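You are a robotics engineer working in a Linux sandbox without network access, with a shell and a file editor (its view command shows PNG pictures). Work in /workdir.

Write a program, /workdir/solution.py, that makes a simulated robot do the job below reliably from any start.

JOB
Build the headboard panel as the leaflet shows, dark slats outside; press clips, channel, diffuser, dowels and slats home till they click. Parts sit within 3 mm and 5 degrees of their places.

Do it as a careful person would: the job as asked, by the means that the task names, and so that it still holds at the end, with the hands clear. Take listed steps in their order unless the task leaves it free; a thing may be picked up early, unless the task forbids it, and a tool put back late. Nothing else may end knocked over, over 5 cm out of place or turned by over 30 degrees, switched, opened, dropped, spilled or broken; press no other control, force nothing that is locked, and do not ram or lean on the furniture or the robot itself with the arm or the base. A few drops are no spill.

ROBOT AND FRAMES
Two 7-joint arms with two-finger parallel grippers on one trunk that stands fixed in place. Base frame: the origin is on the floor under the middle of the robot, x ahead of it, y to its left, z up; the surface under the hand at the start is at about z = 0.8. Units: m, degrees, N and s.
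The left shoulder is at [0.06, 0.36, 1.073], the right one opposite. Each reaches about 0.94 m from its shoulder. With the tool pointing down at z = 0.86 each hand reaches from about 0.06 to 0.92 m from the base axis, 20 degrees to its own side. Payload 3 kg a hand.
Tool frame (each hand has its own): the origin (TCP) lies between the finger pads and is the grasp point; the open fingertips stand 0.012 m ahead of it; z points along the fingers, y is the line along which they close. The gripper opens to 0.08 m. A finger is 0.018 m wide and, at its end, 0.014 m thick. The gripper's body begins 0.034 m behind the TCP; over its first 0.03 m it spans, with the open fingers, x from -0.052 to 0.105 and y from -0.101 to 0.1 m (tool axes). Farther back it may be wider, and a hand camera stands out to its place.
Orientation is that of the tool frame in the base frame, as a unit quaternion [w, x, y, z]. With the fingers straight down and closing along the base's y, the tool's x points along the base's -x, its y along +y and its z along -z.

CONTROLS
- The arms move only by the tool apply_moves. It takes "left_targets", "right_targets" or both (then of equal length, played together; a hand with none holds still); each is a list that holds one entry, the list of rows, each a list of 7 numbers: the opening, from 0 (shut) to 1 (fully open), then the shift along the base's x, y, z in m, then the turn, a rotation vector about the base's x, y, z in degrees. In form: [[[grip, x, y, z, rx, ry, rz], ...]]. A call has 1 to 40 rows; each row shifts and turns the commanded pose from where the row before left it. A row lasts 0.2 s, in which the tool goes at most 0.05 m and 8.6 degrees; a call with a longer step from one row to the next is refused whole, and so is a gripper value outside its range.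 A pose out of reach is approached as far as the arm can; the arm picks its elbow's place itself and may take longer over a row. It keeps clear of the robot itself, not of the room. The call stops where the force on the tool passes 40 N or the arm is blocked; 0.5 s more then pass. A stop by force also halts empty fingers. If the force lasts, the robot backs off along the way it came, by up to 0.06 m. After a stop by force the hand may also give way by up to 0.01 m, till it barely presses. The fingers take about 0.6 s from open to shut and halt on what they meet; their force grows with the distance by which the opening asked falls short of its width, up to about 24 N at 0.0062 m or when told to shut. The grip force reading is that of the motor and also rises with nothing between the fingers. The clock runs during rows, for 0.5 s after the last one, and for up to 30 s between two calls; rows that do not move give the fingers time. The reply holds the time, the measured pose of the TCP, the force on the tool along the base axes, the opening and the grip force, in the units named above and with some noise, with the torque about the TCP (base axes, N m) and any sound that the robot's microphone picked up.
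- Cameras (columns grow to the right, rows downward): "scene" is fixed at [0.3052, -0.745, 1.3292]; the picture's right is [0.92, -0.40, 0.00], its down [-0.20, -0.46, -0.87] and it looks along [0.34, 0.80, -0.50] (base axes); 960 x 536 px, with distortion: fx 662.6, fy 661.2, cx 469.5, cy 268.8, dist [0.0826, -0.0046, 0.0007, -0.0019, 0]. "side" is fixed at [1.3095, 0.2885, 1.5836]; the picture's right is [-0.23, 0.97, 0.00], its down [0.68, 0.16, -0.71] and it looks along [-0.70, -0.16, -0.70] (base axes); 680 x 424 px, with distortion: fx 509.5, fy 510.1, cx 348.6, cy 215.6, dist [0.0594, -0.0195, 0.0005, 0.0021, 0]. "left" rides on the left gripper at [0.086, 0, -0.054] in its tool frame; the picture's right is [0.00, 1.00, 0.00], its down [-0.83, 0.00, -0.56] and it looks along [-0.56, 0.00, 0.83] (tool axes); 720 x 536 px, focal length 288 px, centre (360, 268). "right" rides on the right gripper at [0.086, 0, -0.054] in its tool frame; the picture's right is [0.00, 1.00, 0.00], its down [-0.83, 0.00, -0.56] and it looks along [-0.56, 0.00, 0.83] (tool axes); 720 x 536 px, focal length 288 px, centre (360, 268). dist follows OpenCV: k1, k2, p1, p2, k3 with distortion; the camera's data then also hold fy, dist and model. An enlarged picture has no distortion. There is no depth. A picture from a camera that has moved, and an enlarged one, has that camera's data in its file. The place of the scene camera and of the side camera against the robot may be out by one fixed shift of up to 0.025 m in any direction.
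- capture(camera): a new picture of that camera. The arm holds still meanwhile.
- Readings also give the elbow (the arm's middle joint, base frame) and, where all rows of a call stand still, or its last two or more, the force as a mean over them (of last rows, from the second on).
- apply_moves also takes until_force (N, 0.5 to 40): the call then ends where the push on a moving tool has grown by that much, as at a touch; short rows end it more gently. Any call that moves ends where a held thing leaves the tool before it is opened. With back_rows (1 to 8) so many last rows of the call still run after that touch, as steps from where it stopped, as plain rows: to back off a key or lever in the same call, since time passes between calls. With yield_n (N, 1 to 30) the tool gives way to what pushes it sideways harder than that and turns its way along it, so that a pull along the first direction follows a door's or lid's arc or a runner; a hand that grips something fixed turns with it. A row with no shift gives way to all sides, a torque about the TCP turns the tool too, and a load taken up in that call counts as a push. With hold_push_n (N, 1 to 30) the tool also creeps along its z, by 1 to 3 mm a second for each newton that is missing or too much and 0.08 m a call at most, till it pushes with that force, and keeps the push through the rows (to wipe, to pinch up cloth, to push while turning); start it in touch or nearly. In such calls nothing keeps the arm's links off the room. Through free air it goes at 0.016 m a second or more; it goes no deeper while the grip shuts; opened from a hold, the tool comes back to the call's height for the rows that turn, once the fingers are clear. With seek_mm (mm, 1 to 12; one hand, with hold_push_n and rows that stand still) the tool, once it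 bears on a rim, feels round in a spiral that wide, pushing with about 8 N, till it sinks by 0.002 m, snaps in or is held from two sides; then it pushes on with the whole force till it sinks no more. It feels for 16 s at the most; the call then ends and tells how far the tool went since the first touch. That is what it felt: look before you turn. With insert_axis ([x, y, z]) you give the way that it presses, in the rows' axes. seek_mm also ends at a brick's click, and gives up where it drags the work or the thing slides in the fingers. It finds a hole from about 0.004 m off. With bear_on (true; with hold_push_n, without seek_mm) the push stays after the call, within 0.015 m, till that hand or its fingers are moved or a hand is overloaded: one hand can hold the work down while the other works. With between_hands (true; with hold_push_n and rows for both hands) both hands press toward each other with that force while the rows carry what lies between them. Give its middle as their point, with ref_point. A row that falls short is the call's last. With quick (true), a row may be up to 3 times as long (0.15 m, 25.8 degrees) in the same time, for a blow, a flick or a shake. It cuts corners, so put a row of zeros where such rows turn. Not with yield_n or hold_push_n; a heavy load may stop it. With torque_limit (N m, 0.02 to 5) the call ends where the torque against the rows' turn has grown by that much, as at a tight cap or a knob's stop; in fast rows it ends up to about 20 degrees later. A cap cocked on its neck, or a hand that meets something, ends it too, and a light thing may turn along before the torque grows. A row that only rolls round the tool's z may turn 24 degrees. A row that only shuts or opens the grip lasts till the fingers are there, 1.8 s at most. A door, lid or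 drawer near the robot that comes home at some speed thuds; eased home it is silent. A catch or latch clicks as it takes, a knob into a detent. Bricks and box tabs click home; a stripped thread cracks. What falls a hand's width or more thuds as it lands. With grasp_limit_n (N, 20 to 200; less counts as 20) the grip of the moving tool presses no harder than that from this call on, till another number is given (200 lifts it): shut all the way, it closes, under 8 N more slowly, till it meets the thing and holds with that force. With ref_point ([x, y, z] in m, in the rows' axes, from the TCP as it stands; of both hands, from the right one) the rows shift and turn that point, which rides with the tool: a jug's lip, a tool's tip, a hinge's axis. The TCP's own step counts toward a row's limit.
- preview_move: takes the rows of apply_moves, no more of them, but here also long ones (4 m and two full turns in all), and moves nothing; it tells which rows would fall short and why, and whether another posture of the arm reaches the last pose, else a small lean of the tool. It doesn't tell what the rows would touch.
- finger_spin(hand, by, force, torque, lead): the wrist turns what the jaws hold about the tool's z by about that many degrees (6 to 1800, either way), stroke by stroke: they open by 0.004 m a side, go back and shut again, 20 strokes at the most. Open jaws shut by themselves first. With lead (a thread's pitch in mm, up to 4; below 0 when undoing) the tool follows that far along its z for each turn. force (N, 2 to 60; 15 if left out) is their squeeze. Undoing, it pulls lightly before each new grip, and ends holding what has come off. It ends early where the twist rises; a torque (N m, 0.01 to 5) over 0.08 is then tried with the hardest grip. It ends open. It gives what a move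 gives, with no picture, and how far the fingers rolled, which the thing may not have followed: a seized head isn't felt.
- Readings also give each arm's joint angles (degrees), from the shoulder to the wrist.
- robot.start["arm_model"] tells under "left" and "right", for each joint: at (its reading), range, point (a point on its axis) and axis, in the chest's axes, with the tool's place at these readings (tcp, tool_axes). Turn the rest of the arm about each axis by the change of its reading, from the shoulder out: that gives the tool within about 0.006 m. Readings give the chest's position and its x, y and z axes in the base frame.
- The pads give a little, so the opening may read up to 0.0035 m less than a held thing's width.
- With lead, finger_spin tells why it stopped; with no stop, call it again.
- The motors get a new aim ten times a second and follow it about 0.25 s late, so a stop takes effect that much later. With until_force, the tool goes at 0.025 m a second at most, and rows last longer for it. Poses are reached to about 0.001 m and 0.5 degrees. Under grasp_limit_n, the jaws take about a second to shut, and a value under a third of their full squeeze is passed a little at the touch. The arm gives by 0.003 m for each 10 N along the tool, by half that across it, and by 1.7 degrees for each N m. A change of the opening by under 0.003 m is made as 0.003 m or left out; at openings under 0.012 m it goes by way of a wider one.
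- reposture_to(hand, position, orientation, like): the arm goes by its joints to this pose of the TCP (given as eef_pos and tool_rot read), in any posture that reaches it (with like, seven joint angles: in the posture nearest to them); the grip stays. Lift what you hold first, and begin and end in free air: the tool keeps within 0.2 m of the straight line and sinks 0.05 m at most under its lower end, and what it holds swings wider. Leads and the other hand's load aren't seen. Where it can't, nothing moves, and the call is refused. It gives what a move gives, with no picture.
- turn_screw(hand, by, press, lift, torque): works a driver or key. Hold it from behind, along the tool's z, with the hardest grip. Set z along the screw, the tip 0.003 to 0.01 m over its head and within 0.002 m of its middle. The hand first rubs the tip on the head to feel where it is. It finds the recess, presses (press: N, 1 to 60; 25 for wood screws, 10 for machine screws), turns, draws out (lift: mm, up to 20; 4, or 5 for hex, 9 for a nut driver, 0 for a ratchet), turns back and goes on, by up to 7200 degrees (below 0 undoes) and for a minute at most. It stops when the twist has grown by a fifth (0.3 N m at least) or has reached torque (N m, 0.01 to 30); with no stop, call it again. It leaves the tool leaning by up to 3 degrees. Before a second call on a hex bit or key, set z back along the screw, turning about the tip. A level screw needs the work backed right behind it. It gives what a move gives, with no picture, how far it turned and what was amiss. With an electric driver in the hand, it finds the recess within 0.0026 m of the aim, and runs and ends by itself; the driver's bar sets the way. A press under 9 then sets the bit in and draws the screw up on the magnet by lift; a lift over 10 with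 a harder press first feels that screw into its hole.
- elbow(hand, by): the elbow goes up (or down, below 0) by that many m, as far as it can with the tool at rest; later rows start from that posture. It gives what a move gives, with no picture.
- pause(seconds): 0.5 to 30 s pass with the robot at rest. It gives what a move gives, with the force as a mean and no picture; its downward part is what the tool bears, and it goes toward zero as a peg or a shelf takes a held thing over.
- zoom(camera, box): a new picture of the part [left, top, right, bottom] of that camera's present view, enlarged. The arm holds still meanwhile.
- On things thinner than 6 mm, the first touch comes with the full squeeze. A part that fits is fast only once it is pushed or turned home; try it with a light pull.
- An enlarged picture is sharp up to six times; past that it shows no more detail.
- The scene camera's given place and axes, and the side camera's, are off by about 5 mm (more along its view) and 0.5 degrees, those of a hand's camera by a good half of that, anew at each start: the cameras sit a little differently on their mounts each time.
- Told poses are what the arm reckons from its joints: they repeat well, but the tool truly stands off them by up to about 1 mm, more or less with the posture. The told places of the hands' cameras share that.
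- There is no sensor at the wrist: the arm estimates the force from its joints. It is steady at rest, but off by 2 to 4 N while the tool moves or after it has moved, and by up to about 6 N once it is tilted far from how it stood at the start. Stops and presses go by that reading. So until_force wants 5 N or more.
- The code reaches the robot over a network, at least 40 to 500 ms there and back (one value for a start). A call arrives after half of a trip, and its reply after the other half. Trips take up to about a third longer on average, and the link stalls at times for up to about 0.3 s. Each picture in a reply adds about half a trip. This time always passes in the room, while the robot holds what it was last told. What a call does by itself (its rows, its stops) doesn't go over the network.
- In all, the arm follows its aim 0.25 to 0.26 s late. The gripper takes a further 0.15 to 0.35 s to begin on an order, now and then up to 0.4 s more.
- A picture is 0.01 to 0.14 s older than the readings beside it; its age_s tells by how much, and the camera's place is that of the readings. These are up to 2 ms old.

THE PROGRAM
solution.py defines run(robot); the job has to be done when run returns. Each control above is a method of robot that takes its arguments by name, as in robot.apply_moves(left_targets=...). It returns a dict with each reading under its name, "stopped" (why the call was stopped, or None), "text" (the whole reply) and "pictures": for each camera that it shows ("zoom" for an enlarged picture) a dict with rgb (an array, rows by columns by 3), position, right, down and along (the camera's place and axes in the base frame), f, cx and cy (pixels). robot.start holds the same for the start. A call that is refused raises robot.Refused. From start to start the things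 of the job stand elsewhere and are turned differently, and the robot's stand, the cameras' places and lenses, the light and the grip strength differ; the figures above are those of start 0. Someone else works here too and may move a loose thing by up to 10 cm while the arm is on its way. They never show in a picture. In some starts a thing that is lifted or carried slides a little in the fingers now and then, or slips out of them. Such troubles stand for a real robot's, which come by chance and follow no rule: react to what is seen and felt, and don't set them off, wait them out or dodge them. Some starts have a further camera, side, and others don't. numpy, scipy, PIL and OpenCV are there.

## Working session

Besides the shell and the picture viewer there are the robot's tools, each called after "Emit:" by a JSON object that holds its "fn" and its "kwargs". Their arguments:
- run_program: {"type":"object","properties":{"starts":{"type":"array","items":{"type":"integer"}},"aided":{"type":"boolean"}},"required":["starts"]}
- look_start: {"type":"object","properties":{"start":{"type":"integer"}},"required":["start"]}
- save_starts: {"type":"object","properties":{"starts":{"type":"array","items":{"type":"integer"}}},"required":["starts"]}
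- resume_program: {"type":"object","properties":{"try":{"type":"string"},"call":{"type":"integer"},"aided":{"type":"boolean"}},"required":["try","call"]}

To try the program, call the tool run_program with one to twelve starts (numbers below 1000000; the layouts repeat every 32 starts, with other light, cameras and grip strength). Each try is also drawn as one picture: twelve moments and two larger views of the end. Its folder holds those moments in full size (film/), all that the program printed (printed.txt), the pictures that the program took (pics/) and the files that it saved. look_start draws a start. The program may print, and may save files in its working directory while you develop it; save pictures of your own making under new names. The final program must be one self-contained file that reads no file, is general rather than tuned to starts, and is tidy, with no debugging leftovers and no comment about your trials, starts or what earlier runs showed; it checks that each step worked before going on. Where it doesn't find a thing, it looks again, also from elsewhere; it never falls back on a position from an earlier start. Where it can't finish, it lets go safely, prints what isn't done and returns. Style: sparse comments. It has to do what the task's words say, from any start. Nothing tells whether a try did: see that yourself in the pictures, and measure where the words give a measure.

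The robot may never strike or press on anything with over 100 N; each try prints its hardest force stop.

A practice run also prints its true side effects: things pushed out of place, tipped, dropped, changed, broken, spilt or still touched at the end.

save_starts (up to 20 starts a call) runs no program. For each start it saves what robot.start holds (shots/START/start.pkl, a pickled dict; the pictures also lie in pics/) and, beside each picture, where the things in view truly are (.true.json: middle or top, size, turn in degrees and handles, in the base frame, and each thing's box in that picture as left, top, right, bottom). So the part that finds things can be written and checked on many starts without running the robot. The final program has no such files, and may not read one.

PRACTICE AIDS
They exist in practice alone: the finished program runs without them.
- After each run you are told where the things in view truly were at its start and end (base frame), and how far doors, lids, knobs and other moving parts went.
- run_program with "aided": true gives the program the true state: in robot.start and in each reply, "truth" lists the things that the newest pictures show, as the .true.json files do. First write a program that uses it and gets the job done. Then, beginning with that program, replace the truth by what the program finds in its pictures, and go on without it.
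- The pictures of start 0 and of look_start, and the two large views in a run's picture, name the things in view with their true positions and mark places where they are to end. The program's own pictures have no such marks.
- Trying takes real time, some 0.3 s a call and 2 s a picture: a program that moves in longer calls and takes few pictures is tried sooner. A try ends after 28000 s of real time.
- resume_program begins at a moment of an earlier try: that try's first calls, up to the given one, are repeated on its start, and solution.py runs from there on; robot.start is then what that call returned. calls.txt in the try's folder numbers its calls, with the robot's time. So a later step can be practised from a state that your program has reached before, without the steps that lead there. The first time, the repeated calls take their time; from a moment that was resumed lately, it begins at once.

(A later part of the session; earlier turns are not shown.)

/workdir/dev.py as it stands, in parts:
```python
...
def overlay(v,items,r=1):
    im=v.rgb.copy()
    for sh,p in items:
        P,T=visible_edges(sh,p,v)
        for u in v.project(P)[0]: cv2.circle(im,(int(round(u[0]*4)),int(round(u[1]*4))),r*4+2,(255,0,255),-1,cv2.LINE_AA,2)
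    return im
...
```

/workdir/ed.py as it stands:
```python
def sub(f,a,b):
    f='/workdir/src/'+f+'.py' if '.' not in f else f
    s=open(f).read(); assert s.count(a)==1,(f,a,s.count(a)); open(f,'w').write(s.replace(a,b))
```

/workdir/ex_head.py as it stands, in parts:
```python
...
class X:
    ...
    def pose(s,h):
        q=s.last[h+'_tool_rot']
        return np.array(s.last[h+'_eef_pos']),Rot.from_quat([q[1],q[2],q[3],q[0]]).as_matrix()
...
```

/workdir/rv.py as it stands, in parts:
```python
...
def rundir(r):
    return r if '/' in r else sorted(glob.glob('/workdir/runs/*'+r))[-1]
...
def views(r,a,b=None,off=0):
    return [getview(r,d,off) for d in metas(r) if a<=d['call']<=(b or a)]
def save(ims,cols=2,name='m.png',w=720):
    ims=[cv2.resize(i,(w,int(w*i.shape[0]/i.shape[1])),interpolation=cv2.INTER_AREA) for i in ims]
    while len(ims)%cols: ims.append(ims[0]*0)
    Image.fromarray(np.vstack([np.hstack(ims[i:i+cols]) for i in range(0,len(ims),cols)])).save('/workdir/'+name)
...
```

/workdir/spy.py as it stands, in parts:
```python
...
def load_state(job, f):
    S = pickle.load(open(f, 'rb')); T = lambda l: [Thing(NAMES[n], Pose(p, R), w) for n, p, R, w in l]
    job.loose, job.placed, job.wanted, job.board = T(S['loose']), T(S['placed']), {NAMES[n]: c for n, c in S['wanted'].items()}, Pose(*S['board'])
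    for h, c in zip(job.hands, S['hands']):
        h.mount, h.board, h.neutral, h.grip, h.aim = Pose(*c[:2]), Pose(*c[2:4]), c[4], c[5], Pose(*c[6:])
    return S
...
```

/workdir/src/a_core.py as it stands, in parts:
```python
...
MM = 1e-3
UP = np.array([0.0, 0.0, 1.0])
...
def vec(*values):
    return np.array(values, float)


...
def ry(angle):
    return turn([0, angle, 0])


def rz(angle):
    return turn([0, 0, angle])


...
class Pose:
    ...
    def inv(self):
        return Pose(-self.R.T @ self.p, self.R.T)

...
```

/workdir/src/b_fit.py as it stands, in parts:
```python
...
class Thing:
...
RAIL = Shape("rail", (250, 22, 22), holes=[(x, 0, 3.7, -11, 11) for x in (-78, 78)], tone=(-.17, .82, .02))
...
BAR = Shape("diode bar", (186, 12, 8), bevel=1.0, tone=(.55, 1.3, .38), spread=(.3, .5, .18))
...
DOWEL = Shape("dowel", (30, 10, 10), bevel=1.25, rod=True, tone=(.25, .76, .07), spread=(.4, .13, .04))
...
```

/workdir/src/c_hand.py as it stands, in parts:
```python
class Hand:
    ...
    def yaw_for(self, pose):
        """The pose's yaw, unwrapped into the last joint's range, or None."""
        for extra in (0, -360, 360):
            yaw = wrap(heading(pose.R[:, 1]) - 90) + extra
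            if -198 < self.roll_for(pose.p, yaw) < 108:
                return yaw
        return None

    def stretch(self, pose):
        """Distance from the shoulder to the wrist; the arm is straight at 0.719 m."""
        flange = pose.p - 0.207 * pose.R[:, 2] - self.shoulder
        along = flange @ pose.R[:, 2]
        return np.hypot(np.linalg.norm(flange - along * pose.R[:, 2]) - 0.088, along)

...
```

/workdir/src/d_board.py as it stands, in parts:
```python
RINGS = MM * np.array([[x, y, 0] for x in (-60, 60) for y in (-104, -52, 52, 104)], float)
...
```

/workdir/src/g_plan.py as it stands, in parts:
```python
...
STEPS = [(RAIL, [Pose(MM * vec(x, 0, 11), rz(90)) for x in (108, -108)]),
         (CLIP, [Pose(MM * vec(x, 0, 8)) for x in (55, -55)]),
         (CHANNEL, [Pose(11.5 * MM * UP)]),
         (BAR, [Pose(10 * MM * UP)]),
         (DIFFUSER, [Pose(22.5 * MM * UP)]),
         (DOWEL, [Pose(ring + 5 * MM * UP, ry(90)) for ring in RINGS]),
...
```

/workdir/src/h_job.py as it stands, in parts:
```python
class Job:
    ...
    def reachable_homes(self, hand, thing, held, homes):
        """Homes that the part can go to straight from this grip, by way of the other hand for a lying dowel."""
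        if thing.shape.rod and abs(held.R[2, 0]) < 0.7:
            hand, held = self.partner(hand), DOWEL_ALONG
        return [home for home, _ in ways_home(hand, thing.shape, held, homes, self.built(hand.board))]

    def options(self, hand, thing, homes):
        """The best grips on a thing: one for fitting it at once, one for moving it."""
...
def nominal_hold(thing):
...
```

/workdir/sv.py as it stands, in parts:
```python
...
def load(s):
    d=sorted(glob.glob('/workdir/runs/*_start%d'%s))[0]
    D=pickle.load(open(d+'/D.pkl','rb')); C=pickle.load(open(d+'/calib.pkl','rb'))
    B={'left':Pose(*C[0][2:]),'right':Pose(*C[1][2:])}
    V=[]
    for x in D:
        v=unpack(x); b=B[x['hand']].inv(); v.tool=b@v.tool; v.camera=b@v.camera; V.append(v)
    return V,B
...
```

Emit:
{"fn": "run_program", "kwargs": {"starts": [0,2,3,7,9,12]}}

```text
start 0: the program ran to its end; ended at 662 s after 368 calls; force stops 0; side effects: none; picture: runs/019_start0/film.png
truly, at the start (base frame, m): oak edge rail middle [0.69, -0.295, 0.82], turned 0.0 degrees; oak edge rail middle [0.69, -0.35, 0.82], turned 0.0 degrees; yellow diode bar middle [0.69, -0.189, 0.813], turned -96.0 degrees; steel channel clip middle [0.525, -0.082, 0.808], turned -97.0 degrees; steel channel clip middle [0.568, -0.179, 0.817], turned -54.0 degrees; aluminium light channel middle [0.725, -0.135, 0.816], turned -90.0 degrees; opal diffuser middle [0.725, -0.239, 0.815], turned -90.0 degrees; slat dowel middle [0.557, 0.525, 0.805], turned 105.0 degrees; slat dowel middle [0.784, 0.536, 0.805], turned 42.0 degrees; slat dowel middle [0.643, 0.421, 0.814], turned 80.0 degrees; slat dowel middle [0.668, 0.51, 0.805], turned 162.0 degrees; slat dowel middle [0.532, 0.24,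 0.811], turned 143.0 degrees; slat dowel middle [0.548, 0.301, 0.814], turned 14.0 degrees; slat dowel middle [0.601, 0.326, 0.814], turned -22.0 degrees; slat dowel middle [0.526, 0.016, 0.805], turned 16.0 degrees; pale oak slat middle [0.766, 0.444, 0.818], turned 106.0 degrees
truly, at the end (base frame, m): oak edge rail middle [0.582, 0.05, 0.838], turned 90.0 degrees; oak edge rail middle [0.692, -0.34, 0.82], turned 0.0 degrees; yellow diode bar middle [0.69, -0.189, 0.813], turned -96.0 degrees; steel channel clip middle [0.525, -0.082, 0.808], turned -97.0 degrees; steel channel clip middle [0.568, -0.179, 0.817], turned -54.0 degrees; aluminium light channel middle [0.725, -0.135, 0.816], turned -90.0 degrees; opal diffuser middle [0.725, -0.239, 0.815], turned -90.0 degrees; slat dowel middle [0.557, 0.525, 0.805], turned 105.0 degrees; slat dowel middle [0.784, 0.536, 0.805], turned 42.0 degrees; slat dowel middle [0.643, 0.421, 0.814], turned 80.0 degrees; slat dowel middle [0.668, 0.51, 0.805], turned 162.0 degrees; slat dowel middle [0.532, 0.24, 0.81], turned 150.0 degrees; slat dowel middle [0.548, 0.301, 0.814], turned 14.0 degrees; slat dowel middle [0.601, 0.325, 0.814], turned -22.0 degrees; slat dowel middle [0.526, 0.016, 0.805], turned 16.0 degrees; pale oak slat middle [0.766, 0.444, 0.818], turned 106.0 degrees
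Stopped, because the rail cannot be brought home. Not fitted: 1 x rail, 2 x clip, 1 x channel, 1 x diode bar, 1 x diffuser, 8 x dowel, 2 x pale slat, 2 x dark slat.

start 2: the program ran to its end; ended at 702 s after 395 calls; force stops 0; side effects: none; picture: runs/019_start2/film.png
truly, at the start (base frame, m): oak edge rail middle [0.54, -0.345, 0.82], turned 0.0 degrees; oak edge rail middle [0.488, -0.398, 0.82], turned 8.0 degrees; yellow diode bar middle [0.575, -0.237, 0.813], turned -90.0 degrees; steel channel clip middle [0.382, -0.331, 0.814], turned 133.0 degrees; steel channel clip middle [0.425, -0.26, 0.817], turned -90.0 degrees; aluminium light channel middle [0.575, -0.185, 0.816], turned -90.0 degrees; opal diffuser middle [0.575, -0.289, 0.815], turned -90.0 degrees; slat dowel middle [0.479, 0.292, 0.814], turned 46.0 degrees; slat dowel middle [0.517, 0.336, 0.814], turned -91.0 degrees; slat dowel middle [0.459, 0.345, 0.814], turned -94.0 degrees; slat dowel middle [0.393, 0.327, 0.814], turned -85.0 degrees; slat dowel middle [0.378, 0.364, 0.805], turned -168.0 degrees; slat dowel middle [0.425, 0.229, 0.824], turned -90.0 degrees; slat dowel middle [0.455, 0.165, 0.814], turned -17.0 degrees; slat dowel middle [0.368, 0.116, 0.805], turned 1.0 degrees; pale oak slat middle [0.667, 0.396, 0.818], turned 81.0 degrees
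truly, at the end (base frame, m): oak edge rail middle [0.649, -0.001, 0.838], turned 90.0 degrees; oak edge rail middle [0.432, 0.0, 0.838], turned 90.0 degrees; yellow diode bar middle [0.539, -0.001, 0.837], turned -90.0 degrees; steel channel clip middle [0.596, 0.0, 0.835], turned 90.0 degrees; steel channel clip middle [0.486, 0.0, 0.835], turned -90.0 degrees; aluminium light channel middle [0.541, 0.0, 0.839], turned -90.0 degrees; opal diffuser middle [0.575, -0.289, 0.815], turned -90.0 degrees; slat dowel middle [0.479, 0.292, 0.814], turned 46.0 degrees; slat dowel middle [0.517, 0.336, 0.814], turned -91.0 degrees; slat dowel middle [0.459, 0.345, 0.814], turned -94.0 degrees; slat dowel middle [0.393, 0.327, 0.814], turned -88.0 degrees; slat dowel middle [0.378, 0.364, 0.805], turned -168.0 degrees; slat dowel middle [0.425, 0.229, 0.824], turned -90.0 degrees; slat dowel middle [0.455, 0.165, 0.814], turned -17.0 degrees; slat dowel middle [0.368, 0.116, 0.805], turned 1.0 degrees; pale oak slat middle [0.667, 0.396, 0.818], turned 81.0 degrees
Stopped, because DEV LIMIT. Not fitted: 1 x diode bar, 1 x diffuser, 8 x dowel, 2 x pale slat, 2 x dark slat.

start 3: the program ran to its end; ended at 745 s after 429 calls; force stops 0; side effects: none; picture: runs/019_start3/film.png
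truly, at the start (base frame, m): oak edge rail middle [0.69, -0.245, 0.82], turned 0.0 degrees; oak edge rail middle [0.69, -0.3, 0.82], turned 0.0 degrees; yellow diode bar middle [0.725, -0.137, 0.813], turned -90.0 degrees; steel channel clip middle [0.532, -0.026, 0.814], turned 62.0 degrees; steel channel clip middle [0.582, -0.134, 0.817], turned -87.0 degrees; aluminium light channel middle [0.725, -0.085, 0.816], turned -90.0 degrees; opal diffuser middle [0.725, -0.189, 0.815], turned -90.0 degrees; slat dowel middle [0.822, 0.402, 0.814], turned 57.0 degrees; slat dowel middle [0.701, 0.423, 0.814], turned -21.0 degrees; slat dowel middle [0.673, 0.418, 0.814], turned -77.0 degrees; slat dowel middle [0.779, 0.576, 0.805], turned -106.0 degrees; slat dowel middle [0.609, 0.309, 0.814], turned 55.0 degrees; slat dowel middle [0.525, 0.291, 0.805], turned 143.0 degrees; slat dowel middle [0.644, 0.389, 0.814], turned 88.0 degrees; slat dowel middle [0.523, 0.47, 0.805], turned 130.0 degrees; pale oak slat middle [0.643, 0.565, 0.816], turned -9.0 degrees
truly, at the end (base frame, m): oak edge rail middle [0.583, 0.1, 0.838], turned 90.0 degrees; oak edge rail middle [0.798, 0.1, 0.838], turned 90.0 degrees; yellow diode bar middle [0.69, 0.1, 0.837], turned -90.0 degrees; steel channel clip middle [0.745, 0.099, 0.835], turned -90.0 degrees; steel channel clip middle [0.635, 0.099, 0.835], turned -90.0 degrees; aluminium light channel middle [0.69, 0.099, 0.839], turned -90.0 degrees; opal diffuser middle [0.725, -0.189, 0.815], turned -90.0 degrees; slat dowel middle [0.822, 0.402, 0.814], turned 57.0 degrees; slat dowel middle [0.701, 0.423, 0.814], turned -21.0 degrees; slat dowel middle [0.673, 0.418, 0.814], turned -78.0 degrees; slat dowel middle [0.779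, 0.576, 0.805], turned -106.0 degrees; slat dowel middle [0.609, 0.309, 0.814], turned 55.0 degrees; slat dowel middle [0.525, 0.291, 0.805], turned 143.0 degrees; slat dowel middle [0.644, 0.389, 0.814], turned 88.0 degrees; slat dowel middle [0.523, 0.47, 0.805], turned 130.0 degrees; pale oak slat middle [0.643, 0.565, 0.816], turned -9.0 degrees
Stopped, because DEV LIMIT. Not fitted: 1 x diode bar, 1 x diffuser, 8 x dowel, 2 x pale slat, 2 x dark slat.

start 7: the program ran to its end; ended at 761 s after 431 calls; force stops 0; side effects: none; picture: runs/019_start7/film.png
truly, at the start (base frame, m): oak edge rail middle [0.527, -0.387, 0.82], turned -3.0 degrees; oak edge rail middle [0.49, -0.45, 0.82], turned 0.0 degrees; yellow diode bar middle [0.525, -0.287, 0.813], turned -90.0 degrees; steel channel clip middle [0.402, -0.253, 0.817], turned -64.0 degrees; steel channel clip middle [0.353, -0.315, 0.817], turned 62.0 degrees; aluminium light channel middle [0.622, -0.229, 0.816], turned 87.0 degrees; opal diffuser middle [0.525, -0.339, 0.815], turned -90.0 degrees; slat dowel middle [0.44, 0.426, 0.805], turned 157.0 degrees; slat dowel middle [0.521, 0.372, 0.814], turned -74.0 degrees; slat dowel middle [0.609, 0.373, 0.814], turned 52.0 degrees; slat dowel middle [0.349, 0.434, 0.805], turned 170.0 degrees; slat dowel middle [0.335, -0.071, 0.812], turned -156.0 degrees; slat dowel middle [0.419, 0.101, 0.814], turned -11.0 degrees; slat dowel middle [0.404, 0.18, 0.814], turned 43.0 degrees; slat dowel middle [0.409, 0.234, 0.814], turned 17.0 degrees; pale oak slat middle [0.525, 0.335, 0.818], turned -90.0 degrees
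truly, at the end (base frame, m): oak edge rail middle [0.383, -0.051, 0.838], turned 90.0 degrees; oak edge rail middle [0.598, -0.051, 0.838], turned 90.0 degrees; yellow diode bar middle [0.49, -0.051, 0.837], turned -90.0 degrees; steel channel clip middle [0.546, -0.051, 0.835], turned -90.0 degrees; steel channel clip middle [0.436, -0.051, 0.835], turned 90.0 degrees; aluminium light channel middle [0.491, -0.051, 0.839], turned 90.0 degrees; opal diffuser middle [0.525, -0.339, 0.815], turned -90.0 degrees; slat dowel middle [0.44, 0.426, 0.805], turned 157.0 degrees; slat dowel middle [0.522, 0.372, 0.814], turned -74.0 degrees; slat dowel middle [0.609, 0.373, 0.814], turned 54.0 degrees; slat dowel middle [0.349, 0.434, 0.805], turned 170.0 degrees; slat dowel middle [0.334, -0.071, 0.811], turned -155.0 degrees; slat dowel middle [0.419, 0.101, 0.814], turned -11.0 degrees; slat dowel middle [0.404, 0.18, 0.814], turned 43.0 degrees; slat dowel middle [0.409, 0.234, 0.814], turned 17.0 degrees; pale oak slat middle [0.525, 0.335, 0.818], turned -90.0 degrees
Stopped, because DEV LIMIT. Not fitted: 1 x diode bar, 1 x diffuser, 8 x dowel, 2 x pale slat, 2 x dark slat.

start 9: the program ran to its end; ended at 721 s after 442 calls; force stops 0; side effects: none; picture: runs/019_start9/film.png
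truly, at the start (base frame, m): oak edge rail middle [0.69, -0.395, 0.82], turned 0.0 degrees; oak edge rail middle [0.69, -0.45, 0.82], turned 0.0 degrees; yellow diode bar middle [0.725, -0.265, 0.813], turned -89.0 degrees; steel channel clip middle [0.545, -0.232, 0.817], turned -65.0 degrees; steel channel clip middle [0.55, -0.3, 0.817], turned 58.0 degrees; aluminium light channel middle [0.725, -0.235, 0.816], turned -90.0 degrees; opal diffuser middle [0.725, -0.339, 0.815], turned -90.0 degrees; slat dowel middle [0.6, 0.428, 0.805], turned 78.0 degrees; slat dowel middle [0.818, 0.427, 0.805], turned 96.0 degrees; slat dowel middle [0.635, 0.374, 0.814], turned -99.0 degrees; slat dowel middle [0.556, 0.352, 0.814], turned -1.0 degrees; slat dowel middle [0.544, 0.156, 0.814], turned 38.0 degrees; slat dowel middle [0.519, 0.332, 0.805], turned -79.0 degrees; slat dowel middle [0.53, 0.191, 0.805], turned 174.0 degrees; slat dowel middle [0.517, -0.078, 0.805], turned -117.0 degrees; pale oak slat middle [0.725, 0.335, 0.818], turned -90.0 degrees
truly, at the end (base frame, m): oak edge rail middle [0.583, -0.051, 0.838], turned 90.0 degrees; oak edge rail middle [0.799, -0.05, 0.838], turned 90.0 degrees; yellow diode bar middle [0.692, -0.05, 0.837], turned -90.0 degrees; steel channel clip middle [0.746, -0.05, 0.835], turned -90.0 degrees; steel channel clip middle [0.636, -0.051, 0.835], turned 90.0 degrees; aluminium light channel middle [0.691, -0.051, 0.839], turned -90.0 degrees; opal diffuser middle [0.725, -0.339, 0.815], turned -90.0 degrees; slat dowel middle [0.6, 0.428, 0.805], turned 78.0 degrees; slat dowel middle [0.818, 0.427, 0.805], turned 96.0 degrees; slat dowel middle [0.635, 0.374, 0.814], turned -99.0 degrees; slat dowel middle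 [0.556, 0.352, 0.814], turned -1.0 degrees; slat dowel middle [0.544, 0.156, 0.814], turned 41.0 degrees; slat dowel middle [0.519, 0.332, 0.805], turned -79.0 degrees; slat dowel middle [0.53, 0.191, 0.805], turned 174.0 degrees; slat dowel middle [0.517, -0.078, 0.805], turned -117.0 degrees; pale oak slat middle [0.725, 0.335, 0.818], turned -90.0 degrees
Stopped, because DEV LIMIT. Not fitted: 1 x diode bar, 1 x diffuser, 8 x dowel, 2 x pale slat, 2 x dark slat.

start 12: the program ran to its end; ended at 1091 s after 573 calls; force stops 0; side effects: none; picture: runs/019_start12/film.png
truly, at the start (base frame, m): oak edge rail middle [0.54, -0.345, 0.82], turned 0.0 degrees; oak edge rail middle [0.54, -0.4, 0.82], turned 0.0 degrees; yellow diode bar middle [0.575, -0.237, 0.813], turned -90.0 degrees; steel channel clip middle [0.452, -0.195, 0.817], turned -79.0 degrees; steel channel clip middle [0.429, -0.237, 0.817], turned -87.0 degrees; aluminium light channel middle [0.575, -0.185, 0.816], turned -90.0 degrees; opal diffuser middle [0.575, -0.289, 0.815], turned -90.0 degrees; slat dowel middle [0.395, 0.475, 0.805], turned -107.0 degrees; slat dowel middle [0.441, 0.467, 0.805], turned -124.0 degrees; slat dowel middle [0.461, 0.384, 0.814], turned -74.0 degrees; slat dowel middle [0.491, 0.476, 0.805], turned 114.0 degrees; slat dowel middle [0.447, 0.187, 0.814], turned 13.0 degrees; slat dowel middle [0.378, 0.399, 0.805], turned 173.0 degrees; slat dowel middle [0.399, -0.093, 0.814], turned -5.0 degrees; slat dowel middle [0.368, 0.037, 0.805], turned 54.0 degrees; pale oak slat middle [0.552, 0.475, 0.815], turned -6.0 degrees
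truly, at the end (base frame, m): oak edge rail middle [0.648, 0.001, 0.838], turned 90.0 degrees; oak edge rail middle [0.433, 0.001, 0.838], turned 90.0 degrees; yellow diode bar middle [0.54, 0.0, 0.837], turned -90.0 degrees; steel channel clip middle [0.485, 0.0, 0.835], turned -90.0 degrees; steel channel clip middle [0.595, 0.0, 0.835], turned -90.0 degrees; aluminium light channel middle [0.54, 0.0, 0.839], turned -90.0 degrees; opal diffuser middle [0.54, 0.0, 0.85], turned -90.0 degrees; slat dowel middle [0.481, -0.104, 0.83], turned 1.0 degrees; slat dowel middle [0.481, -0.052, 0.86], turned -17.0 degrees; slat dowel middle [0.482, -0.075, 0.832], turned 2.0 degrees; slat dowel middle [0.481, -0.052, 0.83], turned 0.0 degrees; slat dowel middle [0.448, 0.187, 0.814], turned 13.0 degrees; slat dowel middle [0.378, 0.399, 0.805], turned 173.0 degrees; slat dowel middle [0.4, -0.093, 0.814], turned -5.0 degrees; slat dowel middle [0.368, 0.037, 0.805], turned 54.0 degrees; pale oak slat middle [0.552, 0.476, 0.815], turned -6.0 degrees
Stopped, because DEV LIMIT. Not fitted: 7 x dowel, 2 x pale slat, 2 x dark slat.
```

```bash
cd /workdir
echo "== 0"; grep -v survey runs/019_start0/log.txt | sed -n 3,32p | cut -c1-170; for s in 2 3 7 9 12; do echo "== $s"; awk '/advance diode/{p=1} p' runs/019_start$s/log.txt | grep -v "survey\|advance\|inspect" | head -11 | cut -c1-150; done
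```

```text
== 0
  74 --- advance rail 2 cpu 25
  78 inspect right rail [  -0.4 -345.7   -6.8] yaw -0.0 rv [-0.  0.] moved 0.6 worth 0.94 last 0.92
  78 plan right rail direct score 12.0 margin 5.0 opening 32.0 [  -0.4 -345.7    1.6] yaw -0.0 rv [-0.  0.]
  81 picked right rail width 21.6 of 22.0 off [ 0.2 -0.1  0.2]
  85 held right rail [0.3 0.  8.6] -> [ 0.2 -0.   8.8] turn [-0. -0. -0.] worth 0.85
  85 board right [0.3 0.3 0.4] yaw 0.21 q 0.68
  93    hover [ 0.1  0.1 19. ] F [ 0.   1.1 -0.8] w 21.6 snaps 0 
  94    touch [-0.4 -0.2 -0.6] F [1.4 1.4 2.4] w 21.6 snaps 0 
  95    push 8 [-0.3 -0.1 -0.6] F [-0.7 -0.2  7.4] w 21.6 snaps 0 
 100 board right [-0.2 -0.4 -0.1] yaw 0.16 q 0.60
 100 placed rail gaps [ 0.6 -0.1 -0.7 -0.3 -0.1 -1. ] worth 0.85 clicked False
 100 --- advance rail 1 cpu 26
 105 inspect right rail [  -0.6 -400.8   -6.5] yaw 0.0 rv [-0.  0.] moved 1.1 worth 0.94 last 0.93
 105 plan right rail move score 7.0 margin 5.0 opening 32.0 [  -0.6 -400.8    1.9] yaw 0.0 rv [-0.  0.]
 109 picked right rail width 21.6 of 22.0 off [-0.2 -0.  -0.9]
 111 set down right rail [   1.3 -390.5   -6.5] yaw 0.0 rv [0. 0.] tilt -0
 116 --- advance rail 1 cpu 26
 121 inspect right rail [   2.5 -390.9   -6.5] yaw -0.0 rv [-0.  0.] moved 1.2 worth 0.94 last 0.92
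 121 plan right rail move score 7.0 margin 5.0 opening 32.0 [   2.5 -390.9    1.9] yaw -0.0 rv [-0.  0.]
 124 picked right rail width 21.6 of 22.0 off [ 0.  -0.1 -1.4]
 126 set down right rail [   1.3 -390.5   -6.5] yaw 0.0 rv [0. 0.] tilt -0
 131 --- advance rail 1 cpu 27
 136 inspect right rail [   1.8 -390.9   -6.5] yaw 0.1 rv [-0.  0.] moved 0.6 worth 0.94 last 0.93
 136 plan right rail move score 7.0 margin 5.0 opening 32.0 [   1.8 -390.9    1.9] yaw 0.1 rv [-0.  0.]
 139 picked right rail width 21.6 of 22.0 off [-0.1  0.  -1.2]
 141 set down right rail [   1.3 -390.5   -6.5] yaw 0.0 rv [-0. -0.] tilt -0
 146 --- advance rail 1 cpu 27
 151 inspect right rail [   1.1 -391.4   -6.5] yaw 0.1 rv [-0.  0.] moved 0.9 worth 0.93 last 0.91
 151 plan right rail move score 7.0 margin 5.0 opening 32.0 [   1.1 -391.4    1.9] yaw 0.1 rv [-0.  0.]
 154 picked right rail width 21.6 of 22.0 off [ 0.   0.4 -1.1]
== 2
 227 plan right diode bar direct score 12.0 margin 5.0 opening 22.0 [  21.3 -236.7   -2.6] yaw -0.0 rv [ 0. -0.]
 230 picked right diode bar width 11.5 of 12.0 off [ 0.4  0.1 -0.2]
 234 held right diode bar [-14.6  -0.   11.1] -> [-14.    0.    8.4] turn [-0.   0.5 -0. ] worth 0.90
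 234 board right [-0.   0.1  0.1] yaw -0.05 q 0.68
 236    hover [-0.  -0.  16.9] F [1.4 0.5 0.8] w 11.5 snaps 3 
 237    touch [ 0.1 -0.  13. ] F [ 1.  -0.2  0.7] w 11.5 snaps 3 stopped in row 5 (right hand): the force on the tool changed
 238    dither [ 0.7  0.1 12.9] F [-1.  -1.7  6.6] w 11.5 snaps 3 
 239    seek [-0.7 -1.4 13. ] F [0.5 0.5 1.2] w 11.5 snaps 3 stopped in row 7 (right hand): it sank and bears again, or i
 242 held right diode bar [-14.    0.    8.4] -> [-14.   -0.    8.3] turn [-0.   0.1  0.2] worth 0.88
 242 board right [ 0.4 -0.   0.1] yaw -0.02 q 0.68
 244    hover [-0.3 -0.1 16.5] F [ 0.4 -0.4  0.8] w 11.5 snaps 3 
== 3
 243 plan right diode bar direct score 12.0 margin 5.0 opening 22.0 [  19.3 -238.    -2.1] yaw -0.0 rv [ 0. -0.]
 246 picked right diode bar width 11.3 of 12.0 off [ 0.2 -0.1 -0.2]
 250 held right diode bar [-14.9   0.   11.2] -> [-14.4   0.1   8.4] turn [ 0.1  0.3 -0.1] worth 0.90
 250 board right [-0.3  0.2  0.2] yaw 0.00 q 0.64
 258    hover [ 0.1 -0.  17.1] F [-1.6  1.4  0. ] w 11.3 snaps 2 
 259    touch [ 0.5 -0.1 13. ] F [0.7 2.5 1.8] w 11.3 snaps 2 stopped in row 5 (right hand): the force on the tool changed
 260    dither [ 1.2  0.2 12.6] F [0.7 0.3 5.8] w 11.3 snaps 2 
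 261    seek [-1.  -2.3 12.7] F [0.5 1.4 1.8] w 11.3 snaps 2 stopped in row 7 (right hand): it sank and bears again, or i
 264 held right diode bar [-14.4   0.1   8.4] -> [-14.3   0.1   8.2] turn [0.  0.  0.1] worth 0.90
 264 board right [-0.1 -1.3 -0.2] yaw -0.03 q 0.60
 272    hover [ 0.1  0.3 16.2] F [-0.2  0.6  2.9] w 11.3 snaps 2 
== 7
 215 plan right diode bar direct score 12.0 margin 5.0 opening 22.0 [  20.5 -237.5   -2.1] yaw -0.1 rv [ 0. -0.]
 218 picked right diode bar width 11.5 of 12.0 off [ 0.5 -0.  -0.5]
 222 held right diode bar [-14.5   0.   10.9] -> [-13.9  -0.    8.2] turn [-0.   0.3  0. ] worth 0.90
 222 board right [-0.1  0.1  0.2] yaw -0.17 q 0.66
 230    hover [ 0.  -0.3 16.9] F [ 1.3 -0.3  1.3] w 11.5 snaps 3 
 231    touch [-0.2 -0.3 12.9] F [2.5 0.  0.5] w 11.5 snaps 3 stopped in row 4 (right hand): the force on the tool changed
 232    dither [ 0.2 -0.1 12.8] F [2.6 0.4 5. ] w 11.5 snaps 3 
 233    seek [-2.  -2.4 13.1] F [2.1 0.  1.4] w 11.5 snaps 3 stopped in row 7 (right hand): it sank and bears again, or i
 236 held right diode bar [-13.9  -0.    8.2] -> [-13.9  -0.1   8.2] turn [-0.  0. -0.] worth 0.92
 236 board right [-0.3 -1.  -0.1] yaw -0.13 q 0.68
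 238    hover [ 0.  -0.3 17.2] F [ 0.4 -1.   1.6] w 11.5 snaps 3 
== 9
 257 plan right diode bar direct score 12.0 margin 5.0 opening 22.0 [  20.2 -214.7   -2.3] yaw 0.6 rv [ 0. -0.]
 260 picked right diode bar width 11.5 of 12.0 off [ 0.1 -0.3 -0.5]
 264 held right diode bar [-14.9   0.   10.9] -> [-14.5  -0.    8.6] turn [-0.   0.4  0.1] worth 0.90
 264 board right [0.2 0.1 0.2] yaw 0.05 q 0.60
 272    hover [-0.7  0.7 16.8] F [0.9 0.5 0.9] w 11.5 snaps 3 
 273    touch [-0.3  0.1 12.5] F [0.7 0.  2.3] w 11.5 snaps 3 stopped in row 5 (right hand): the force on the tool changed
 274    dither [ 0.5  0.1 12.4] F [ 0.  -1.   7.3] w 11.5 snaps 3 
 275    seek [ 0.7 -2.1 12.6] F [0.2 2.3 1.8] w 11.5 snaps 3 stopped in row 7 (right hand): it sank and bears again, or i
 278 held right diode bar [-14.5  -0.    8.6] -> [-14.5  -0.1   8.5] turn [-0.   0.   0.2] worth 0.90
 278 board right [ 0.1 -0.8 -0.2] yaw 0.17 q 0.60
 286    hover [-0.1 -0.3 16.3] F [0.8 0.9 1.1] w 11.5 snaps 3 
== 12
 254 plan right diode bar direct score 12.0 margin 5.0 opening 22.0 [  19.9 -237.8   -3.2] yaw -0.0 rv [ 0. -0.]
 257 picked right diode bar width 11.3 of 12.0 off [ 0.1 -0.4  0.9]
 261 held right diode bar [-15.    0.   12.3] -> [-14.8   0.   10.2] turn [ 0.1  1.1 -0. ] worth 0.90
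 261 board right [-0.3  0.1  0.2] yaw 0.13 q 0.65
 269    hover [-0.1  0.4 16.9] F [-0.8 -1.5 -1.7] w 11.3 snaps 3 
 270    touch [-0.4  0.6 11.7] F [ 1.3 -1.8  0.4] w 11.3 snaps 3 stopped in row 6 (right hand): the force on the tool changed
 274 board right [ 0.2 -0.2 -0.2] yaw 0.09 q 0.55
 274 placed diode bar gaps [-0.3 -0.6  2.2 -0.3 -0.3  0.6] worth 0.54 clicked False
 279 plan right diffuser direct score 12.0 margin 5.0 opening 28.0 [  19.7 -289.6   -1.3] yaw -0.0 rv [-0.  0.]
 283 picked right diffuser width 17.0 of 18.0 off [-0.1  0.5 -0.8]
 287 held right diffuser [-15.1  -0.   10.1] -> [-15.2   0.    9.9] turn [ 0.  0. -0.] worth 0.83
```

```bash
cd /workdir && awk '/advance diffuser/{p=1} p' runs/019_start12/log.txt | grep -v "survey" | cut -c1-190 | head -100; grep -h "placed diode\|TROUBLE" runs/019_start[2379]/log.txt | cut -c1-150
```

```text
 274 --- advance diffuser 1 cpu 38
 279 inspect right diffuser [  34.7 -289.6  -12.2] yaw -0.0 rv [-0.  0.] moved 0.7 worth 0.85 last 0.85
 279 plan right diffuser direct score 12.0 margin 5.0 opening 28.0 [  19.7 -289.6   -1.3] yaw -0.0 rv [-0.  0.]
 283 picked right diffuser width 17.0 of 18.0 off [-0.1  0.5 -0.8]
 287 held right diffuser [-15.1  -0.   10.1] -> [-15.2   0.    9.9] turn [ 0.  0. -0.] worth 0.83
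 287 board right [0.  0.3 0.2] yaw 0.11 q 0.62
 295    hover [-0.1  0.2  8.7] F [-2.2 -0.8  0.3] w 17.0 snaps 3 
 296    touch [ 0.3 -0.7  1.4] F [-1.9 -1.3  0.6] w 17.0 snaps 3 stopped in row 6 (right hand): the force on the tool changed
 297    push 14 [ 0.5 -0.4  1.1] F [-3.6 -3.2 14.7] w 17.0 snaps 3 
 298    push 20 [ 0.5 -0.2  1. ] F [-5.3 -4.7 21.3] w 17.0 snaps 3 
 299    push 26 [ 0.2 -0.4  0.1] F [-6.9 -3.6 25.8] w 17.0 snaps 4 
 304 board right [ 0.2 -0.1 -0.2] yaw 0.09 q 0.58
 304 placed diffuser gaps [-0.2  0.3 -0.7 -0.3 -0.5  0.4] worth 0.87 clicked True
 304 --- advance dowel 8 cpu 38
 309 inspect left dowel [-144.7  475.3  -22. ] yaw 163.8 rv [-0.  0.] moved 0.3 worth 0.89 last 0.87
 309 plan left dowel direct score 11.9 margin 4.0 opening 20.0 [-156.2  478.6  -13.1] yaw -16.2 rv [ 0. -0.]
 314 picked left dowel width 8.4 of 10.0 off [0.3 0.4 0.4]
 321 held left dowel [-11.8  -0.    9.3] -> [-11.6  -0.    9. ] turn [-0.   0.3  0.1] worth 0.61
 325 offer [ 0.6  1.  -0.9] q 0.95
 336 held right dowel [-0.1 -0.  15.4] -> [ 0.3 -0.  15. ] turn [ 0.1 -0.2  0. ] worth 0.86
 336 board right [ 0.3 -0.  -0.1] yaw 0.14 q 0.62
 338    hover [-0.3 -0.1 12.4] F [-0.6 -1.3  1.5] w 8.8 snaps 4 
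 339    touch [-0.3  0.2  9.6] F [-0.7 -0.7  0.1] w 8.8 snaps 4 stopped in row 4 (right hand): the force on the tool changed
 340    dither [ 0.  -0.   3.7] F [-2.1 -1.7  7.6] w 8.8 snaps 4 
 341    push 14 [ 0.5 -0.2  3. ] F [-2.2 -1.1 13.5] w 8.8 snaps 4 
 342    push 20 [ 0.6 -0.   1.7] F [-1.7 -2.6 19.5] w 8.8 snaps 4 
 343    push 26 [ 0.3 -0.1 -7.6] F [-4.5 -5.  24.3] w 9.5 snaps 5 
 348 board right [ 0.2 -0.1 -0.1] yaw 0.14 q 0.64
 348 placed dowel gaps [ 0.4  0.3 -0.8 -0.3 -0.2 -0.8] worth 0.58 clicked True
 348 --- advance dowel 7 cpu 42
 354 inspect left dowel [-48.5 475.9 -22. ] yaw 24.1 rv [-0.  0.] moved 0.7 worth 0.90 last 0.87
 354 plan left dowel direct score 11.9 margin 4.0 opening 20.0 [-59.4 471.  -13.1] yaw 24.1 rv [0. 0.]
 360 picked left dowel width 8.4 of 10.0 off [ 0.  -0.  -0.2]
 366 held left dowel [-12.    0.    8.7] -> [-12.    0.    8.3] turn [-0.   0.2 -0.1] worth 0.61
 370 offer [ 0.6  0.7 -0.5] q 0.96
 381 held right dowel [-0.   0.  15.7] -> [ 0.4 -0.  15. ] turn [ 0.1 -0.3  0. ] worth 0.88
 381 board right [-0.  -0.2  0. ] yaw 0.15 q 0.64
 389    hover [ 0.4 -0.6 12.7] F [-0.3 -1.6 -1.3] w 8.8 snaps 5 
 390    touch [-0.1 -0.4 10.1] F [-1.7 -1.   0. ] w 8.8 snaps 5 stopped in row 4 (right hand): the force on the tool changed
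 391    dither [-0.   0.1  4. ] F [-2.6 -0.5  5.8] w 8.8 snaps 5 
 392    push 14 [0.4 0.3 2.5] F [-2.1 -2.2 12.9] w 8.8 snaps 5 
 393    push 20 [0.7 0.1 1. ] F [-3.6 -1.3 19.2] w 8.8 snaps 5 
 394    push 26 [ 0.7 -0.  -7.4] F [-4.2 -3.1 25.4] w 9.0 snaps 6 
 399 board right [ 0.1  0.2 -0.1] yaw 0.15 q 0.65
 399 placed dowel gaps [ 0.6  0.2 -1.5 -0.4  0.1 -1.5] worth 0.41 clicked True
 399 TROUBLE the dowel does not sit in its place
 432 --- advance dowel 7 cpu 54
 436 inspect left dowel [-98.3 466.5 -22. ] yaw 145.9 rv [-0. -0.] moved 0.5 worth 0.90 last 0.88
 436 plan left dowel direct score 11.8 margin 4.0 opening 20.0 [-108.3  473.2  -13.1] yaw -34.1 rv [-0.  0.]
 439 picked left dowel width 8.6 of 10.0 off [ 0.4 -0.3 -0.6]
 445 held left dowel [-11.5   0.    8.2] -> [-18.2   0.   12.2] turn [ 0.  -5.5 -0.1] worth 0.77
 446 set down left dowel [15. 45.  5.] yaw -179.9 rv [-180.   -0.] tilt 6
 451 --- advance dowel 7 cpu 58
 456 inspect left dowel [-78.3 382.5 -13. ] yaw 15.5 rv [-0.  0.] moved 0.3 worth 0.90 last 0.88
 456 plan left dowel direct score 11.2 margin 4.0 opening 20.0 [-66.8 385.7  -4.1] yaw -164.5 rv [ 0. -0.]
 461 picked left dowel width 8.4 of 10.0 off [-0.4 -0.4  0.4]
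 467 held left dowel [-11.6  -0.    9.3] -> [-10.8  -0.    9.2] turn [-0.   0.4  0. ] worth 0.61
 471 offer [ 0.2  1.2 -1.1] q 0.94
 482 held right dowel [ 0.   0.  15.7] -> [-0.  -0.  14.8] turn [ 0.1 -1.3 -0. ] worth 0.87
 482 board right [ 0.1 -0.2  0.3] yaw 0.16 q 0.63
 484    hover [ 0.5  0.3 28.5] F [-1.5  0.9  0.1] w 8.8 snaps 6 stopped in row 5 (right hand): the force on the tool changed
 485    touch [ 0.5  0.4 28.4] F [-2.4 -0.5  0.7] w 8.8 snaps 6 stopped in row 3 (right hand): the force on the tool changed
 490 board right [-0.  -0.1 -0.2] yaw 0.15 q 0.63
 490 placed dowel gaps [ 1.1  0.2  4.8  0.9 -0.1  4.8] worth 0.17 clicked True
 490 TROUBLE the dowel does not sit in its place
 523 --- advance dowel 7 cpu 71
 527 inspect right dowel [ 9.1 46.7  4.3] yaw 0.1 rv [-0. -0.] moved 1.1 worth 0.92 last 0.90
 527 plan right dowel direct score 11.0 margin 3.0 opening 18.5 [-2.9 47.5 13.2] yaw 0.1 rv [-0. -0.]
 532 picked right dowel width 8.4 of 10.0 off [ 0.7 -0.1  0.1]
 539 held right dowel [-11.3  -0.    9. ] -> [-11.1   0.    8.1] turn [-0.  -1.3 -0.1] worth 0.69
 543 offer [ 0.4  1.1 -0.6] q 0.96
 560 held left dowel [-0.  -0.  15.3] -> [ 0.3  0.  14.3] turn [-0.2 -1.1  0. ] worth 0.87
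 560 board left [1.2 0.3 0.1] yaw 0.11 q 0.62
 562    hover [ 0.6  0.2 28.3] F [-0.8 -0.5  0.3] w 8.8 snaps 0 stopped in row 6 (left hand): the force on the tool changed 
 563    touch [ 0.3  0.3 28.3] F [-0.6 -0.4 -0.1] w 8.8 snaps 0 stopped in row 3 (left hand): the force on the tool changed 
 568 board left [-0.2 -0.1 -0.2] yaw 0.14 q 0.58
 568 placed dowel gaps [-0.9  0.3  7.3 -0.8  0.4  7.3] worth 0.23 clicked True
 568 TROUBLE the dowel does not sit in its place
 270 TROUBLE there is no room to put the diode bar down
 303 TROUBLE no diode bar is found that can be gripped
 347 TROUBLE no diode bar is found that can be gripped
 391 TROUBLE no diode bar is found that can be gripped
 304 TROUBLE there is no room to put the diode bar down
 337 TROUBLE no diode bar is found that can be gripped
 381 TROUBLE no diode bar is found that can be gripped
 425 TROUBLE no diode bar is found that can be gripped
 244 TROUBLE there is no room to put the diode bar down
 338 TROUBLE there is no room to put the diode bar down
 383 TROUBLE no diode bar is found that can be gripped
 427 TROUBLE no diode bar is found that can be gripped
 187 TROUBLE the channel is not where it was
 360 placed diode bar gaps [-0.7 -0.7  2.8 -0.7 -0.4  2.1] worth 0.34 clicked False
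 360 TROUBLE the diode bar does not sit in its place
 393 TROUBLE no diode bar is found that can be gripped
 438 TROUBLE no diode bar is found that can be gripped
```

```bash
cd /workdir && cat >> rv.py <<'E'
class FakeRobot:
    Refused=KeyError
    def __init__(s): s.start=pickle.load(open('/workdir/shots/2/start.pkl','rb'))
def offjob(r,call):
    job=Job(FakeRobot()); load_state(job,rundir(r)+'/state_%04d.pkl'%call)
    for h in job.hands: h.pose=h.aim
    return job
def openhomes(job,shape):
    return [h for s,hs in STEPS if s is shape for h in hs if not any(np.allclose(t.pose.p,h.p) for t in job.placed)]
E
python3 - <<'E'
from rv import *
import time
job=offjob('019_start0',100); R,L=job.hands
homes=openhomes(job,RAIL); print([h.p for h in homes])
t=[t for t in job.loose if t.shape is RAIL][0]
job.loose.remove(t); R.load=Thing(RAIL,nominal_hold(t)); R.width=.0216
for x in (-30,-15,0,15,30,45,75):
  lying=Thing(RAIL,Pose(R.board@(MM*vec(x,0,11)),rz(90)))
  tool=lying.pose@R.load.pose.inv()
  print(x,R.stretch(tool),L.stretch(tool),R.yaw_for(tool),len(job.reachable_homes(L,lying,nominal_hold(lying),homes)),[(round(p[0],1),p[4]) for p in job.options(L,lying,homes)], L.stretch(L.board@homes[0]@R.load.pose.inv()))
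print(R.load.pose.p, R.load.pose.R)
ims=[]
for r,c,sh,home in (('019_start12',274,BAR,STEPS[3][1][0]),('019_start9',360,BAR,STEPS[3][1][0]),('019_start12',348,DOWEL,Pose(RINGS[0]+3*MM*UP,ry(90))),('019_start12',399,DOWEL,Pose(RINGS[1]+3*MM*UP,ry(90)))):
    v=views(r,c)[0]; ims.append(overlay(v,[(sh,v.board@home)],0))
save(ims)
E
```

```text
[array([0.11, 0.  , 0.01])]
-30 0.6395116415240215 0.5886926959057458 90.0 0 [(np.float64(6.5), False), (np.float64(10.0), True)] 0.7124325588485814
-15 0.6519721224581672 0.6020285757576578 90.0 0 [(np.float64(6.5), False), (np.float64(10.0), True)] 0.7124325588485814
0 0.6645252982243479 0.615431526379974 90.0 0 [(np.float64(6.5), False), (np.float64(10.0), True)] 0.7124325588485814
15 0.6771666060352594 0.6288977843675324 90.0 0 [(np.float64(6.5), False), (np.float64(10.0), True)] 0.7124325588485814
30 0.689891748684925 0.6424238467960817 90.0 0 [(np.float64(6.5), False), (np.float64(10.0), True)] 0.7124325588485814
45 0.7026966780021775 0.6560064505506905 90.0 0 [(np.float64(6.5), False), (np.float64(10.0), True)] 0.7124325588485814
75 0.7285308565308898 0.6833293168518705 90.0 0 [(np.float64(6.4), False), (np.float64(10.0), True)] 0.7124325588485814
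[0.   0.   0.01] [[-1.  0.  0.]
 [ 0.  1.  0.]
 [ 0.  0. -1.]]
```

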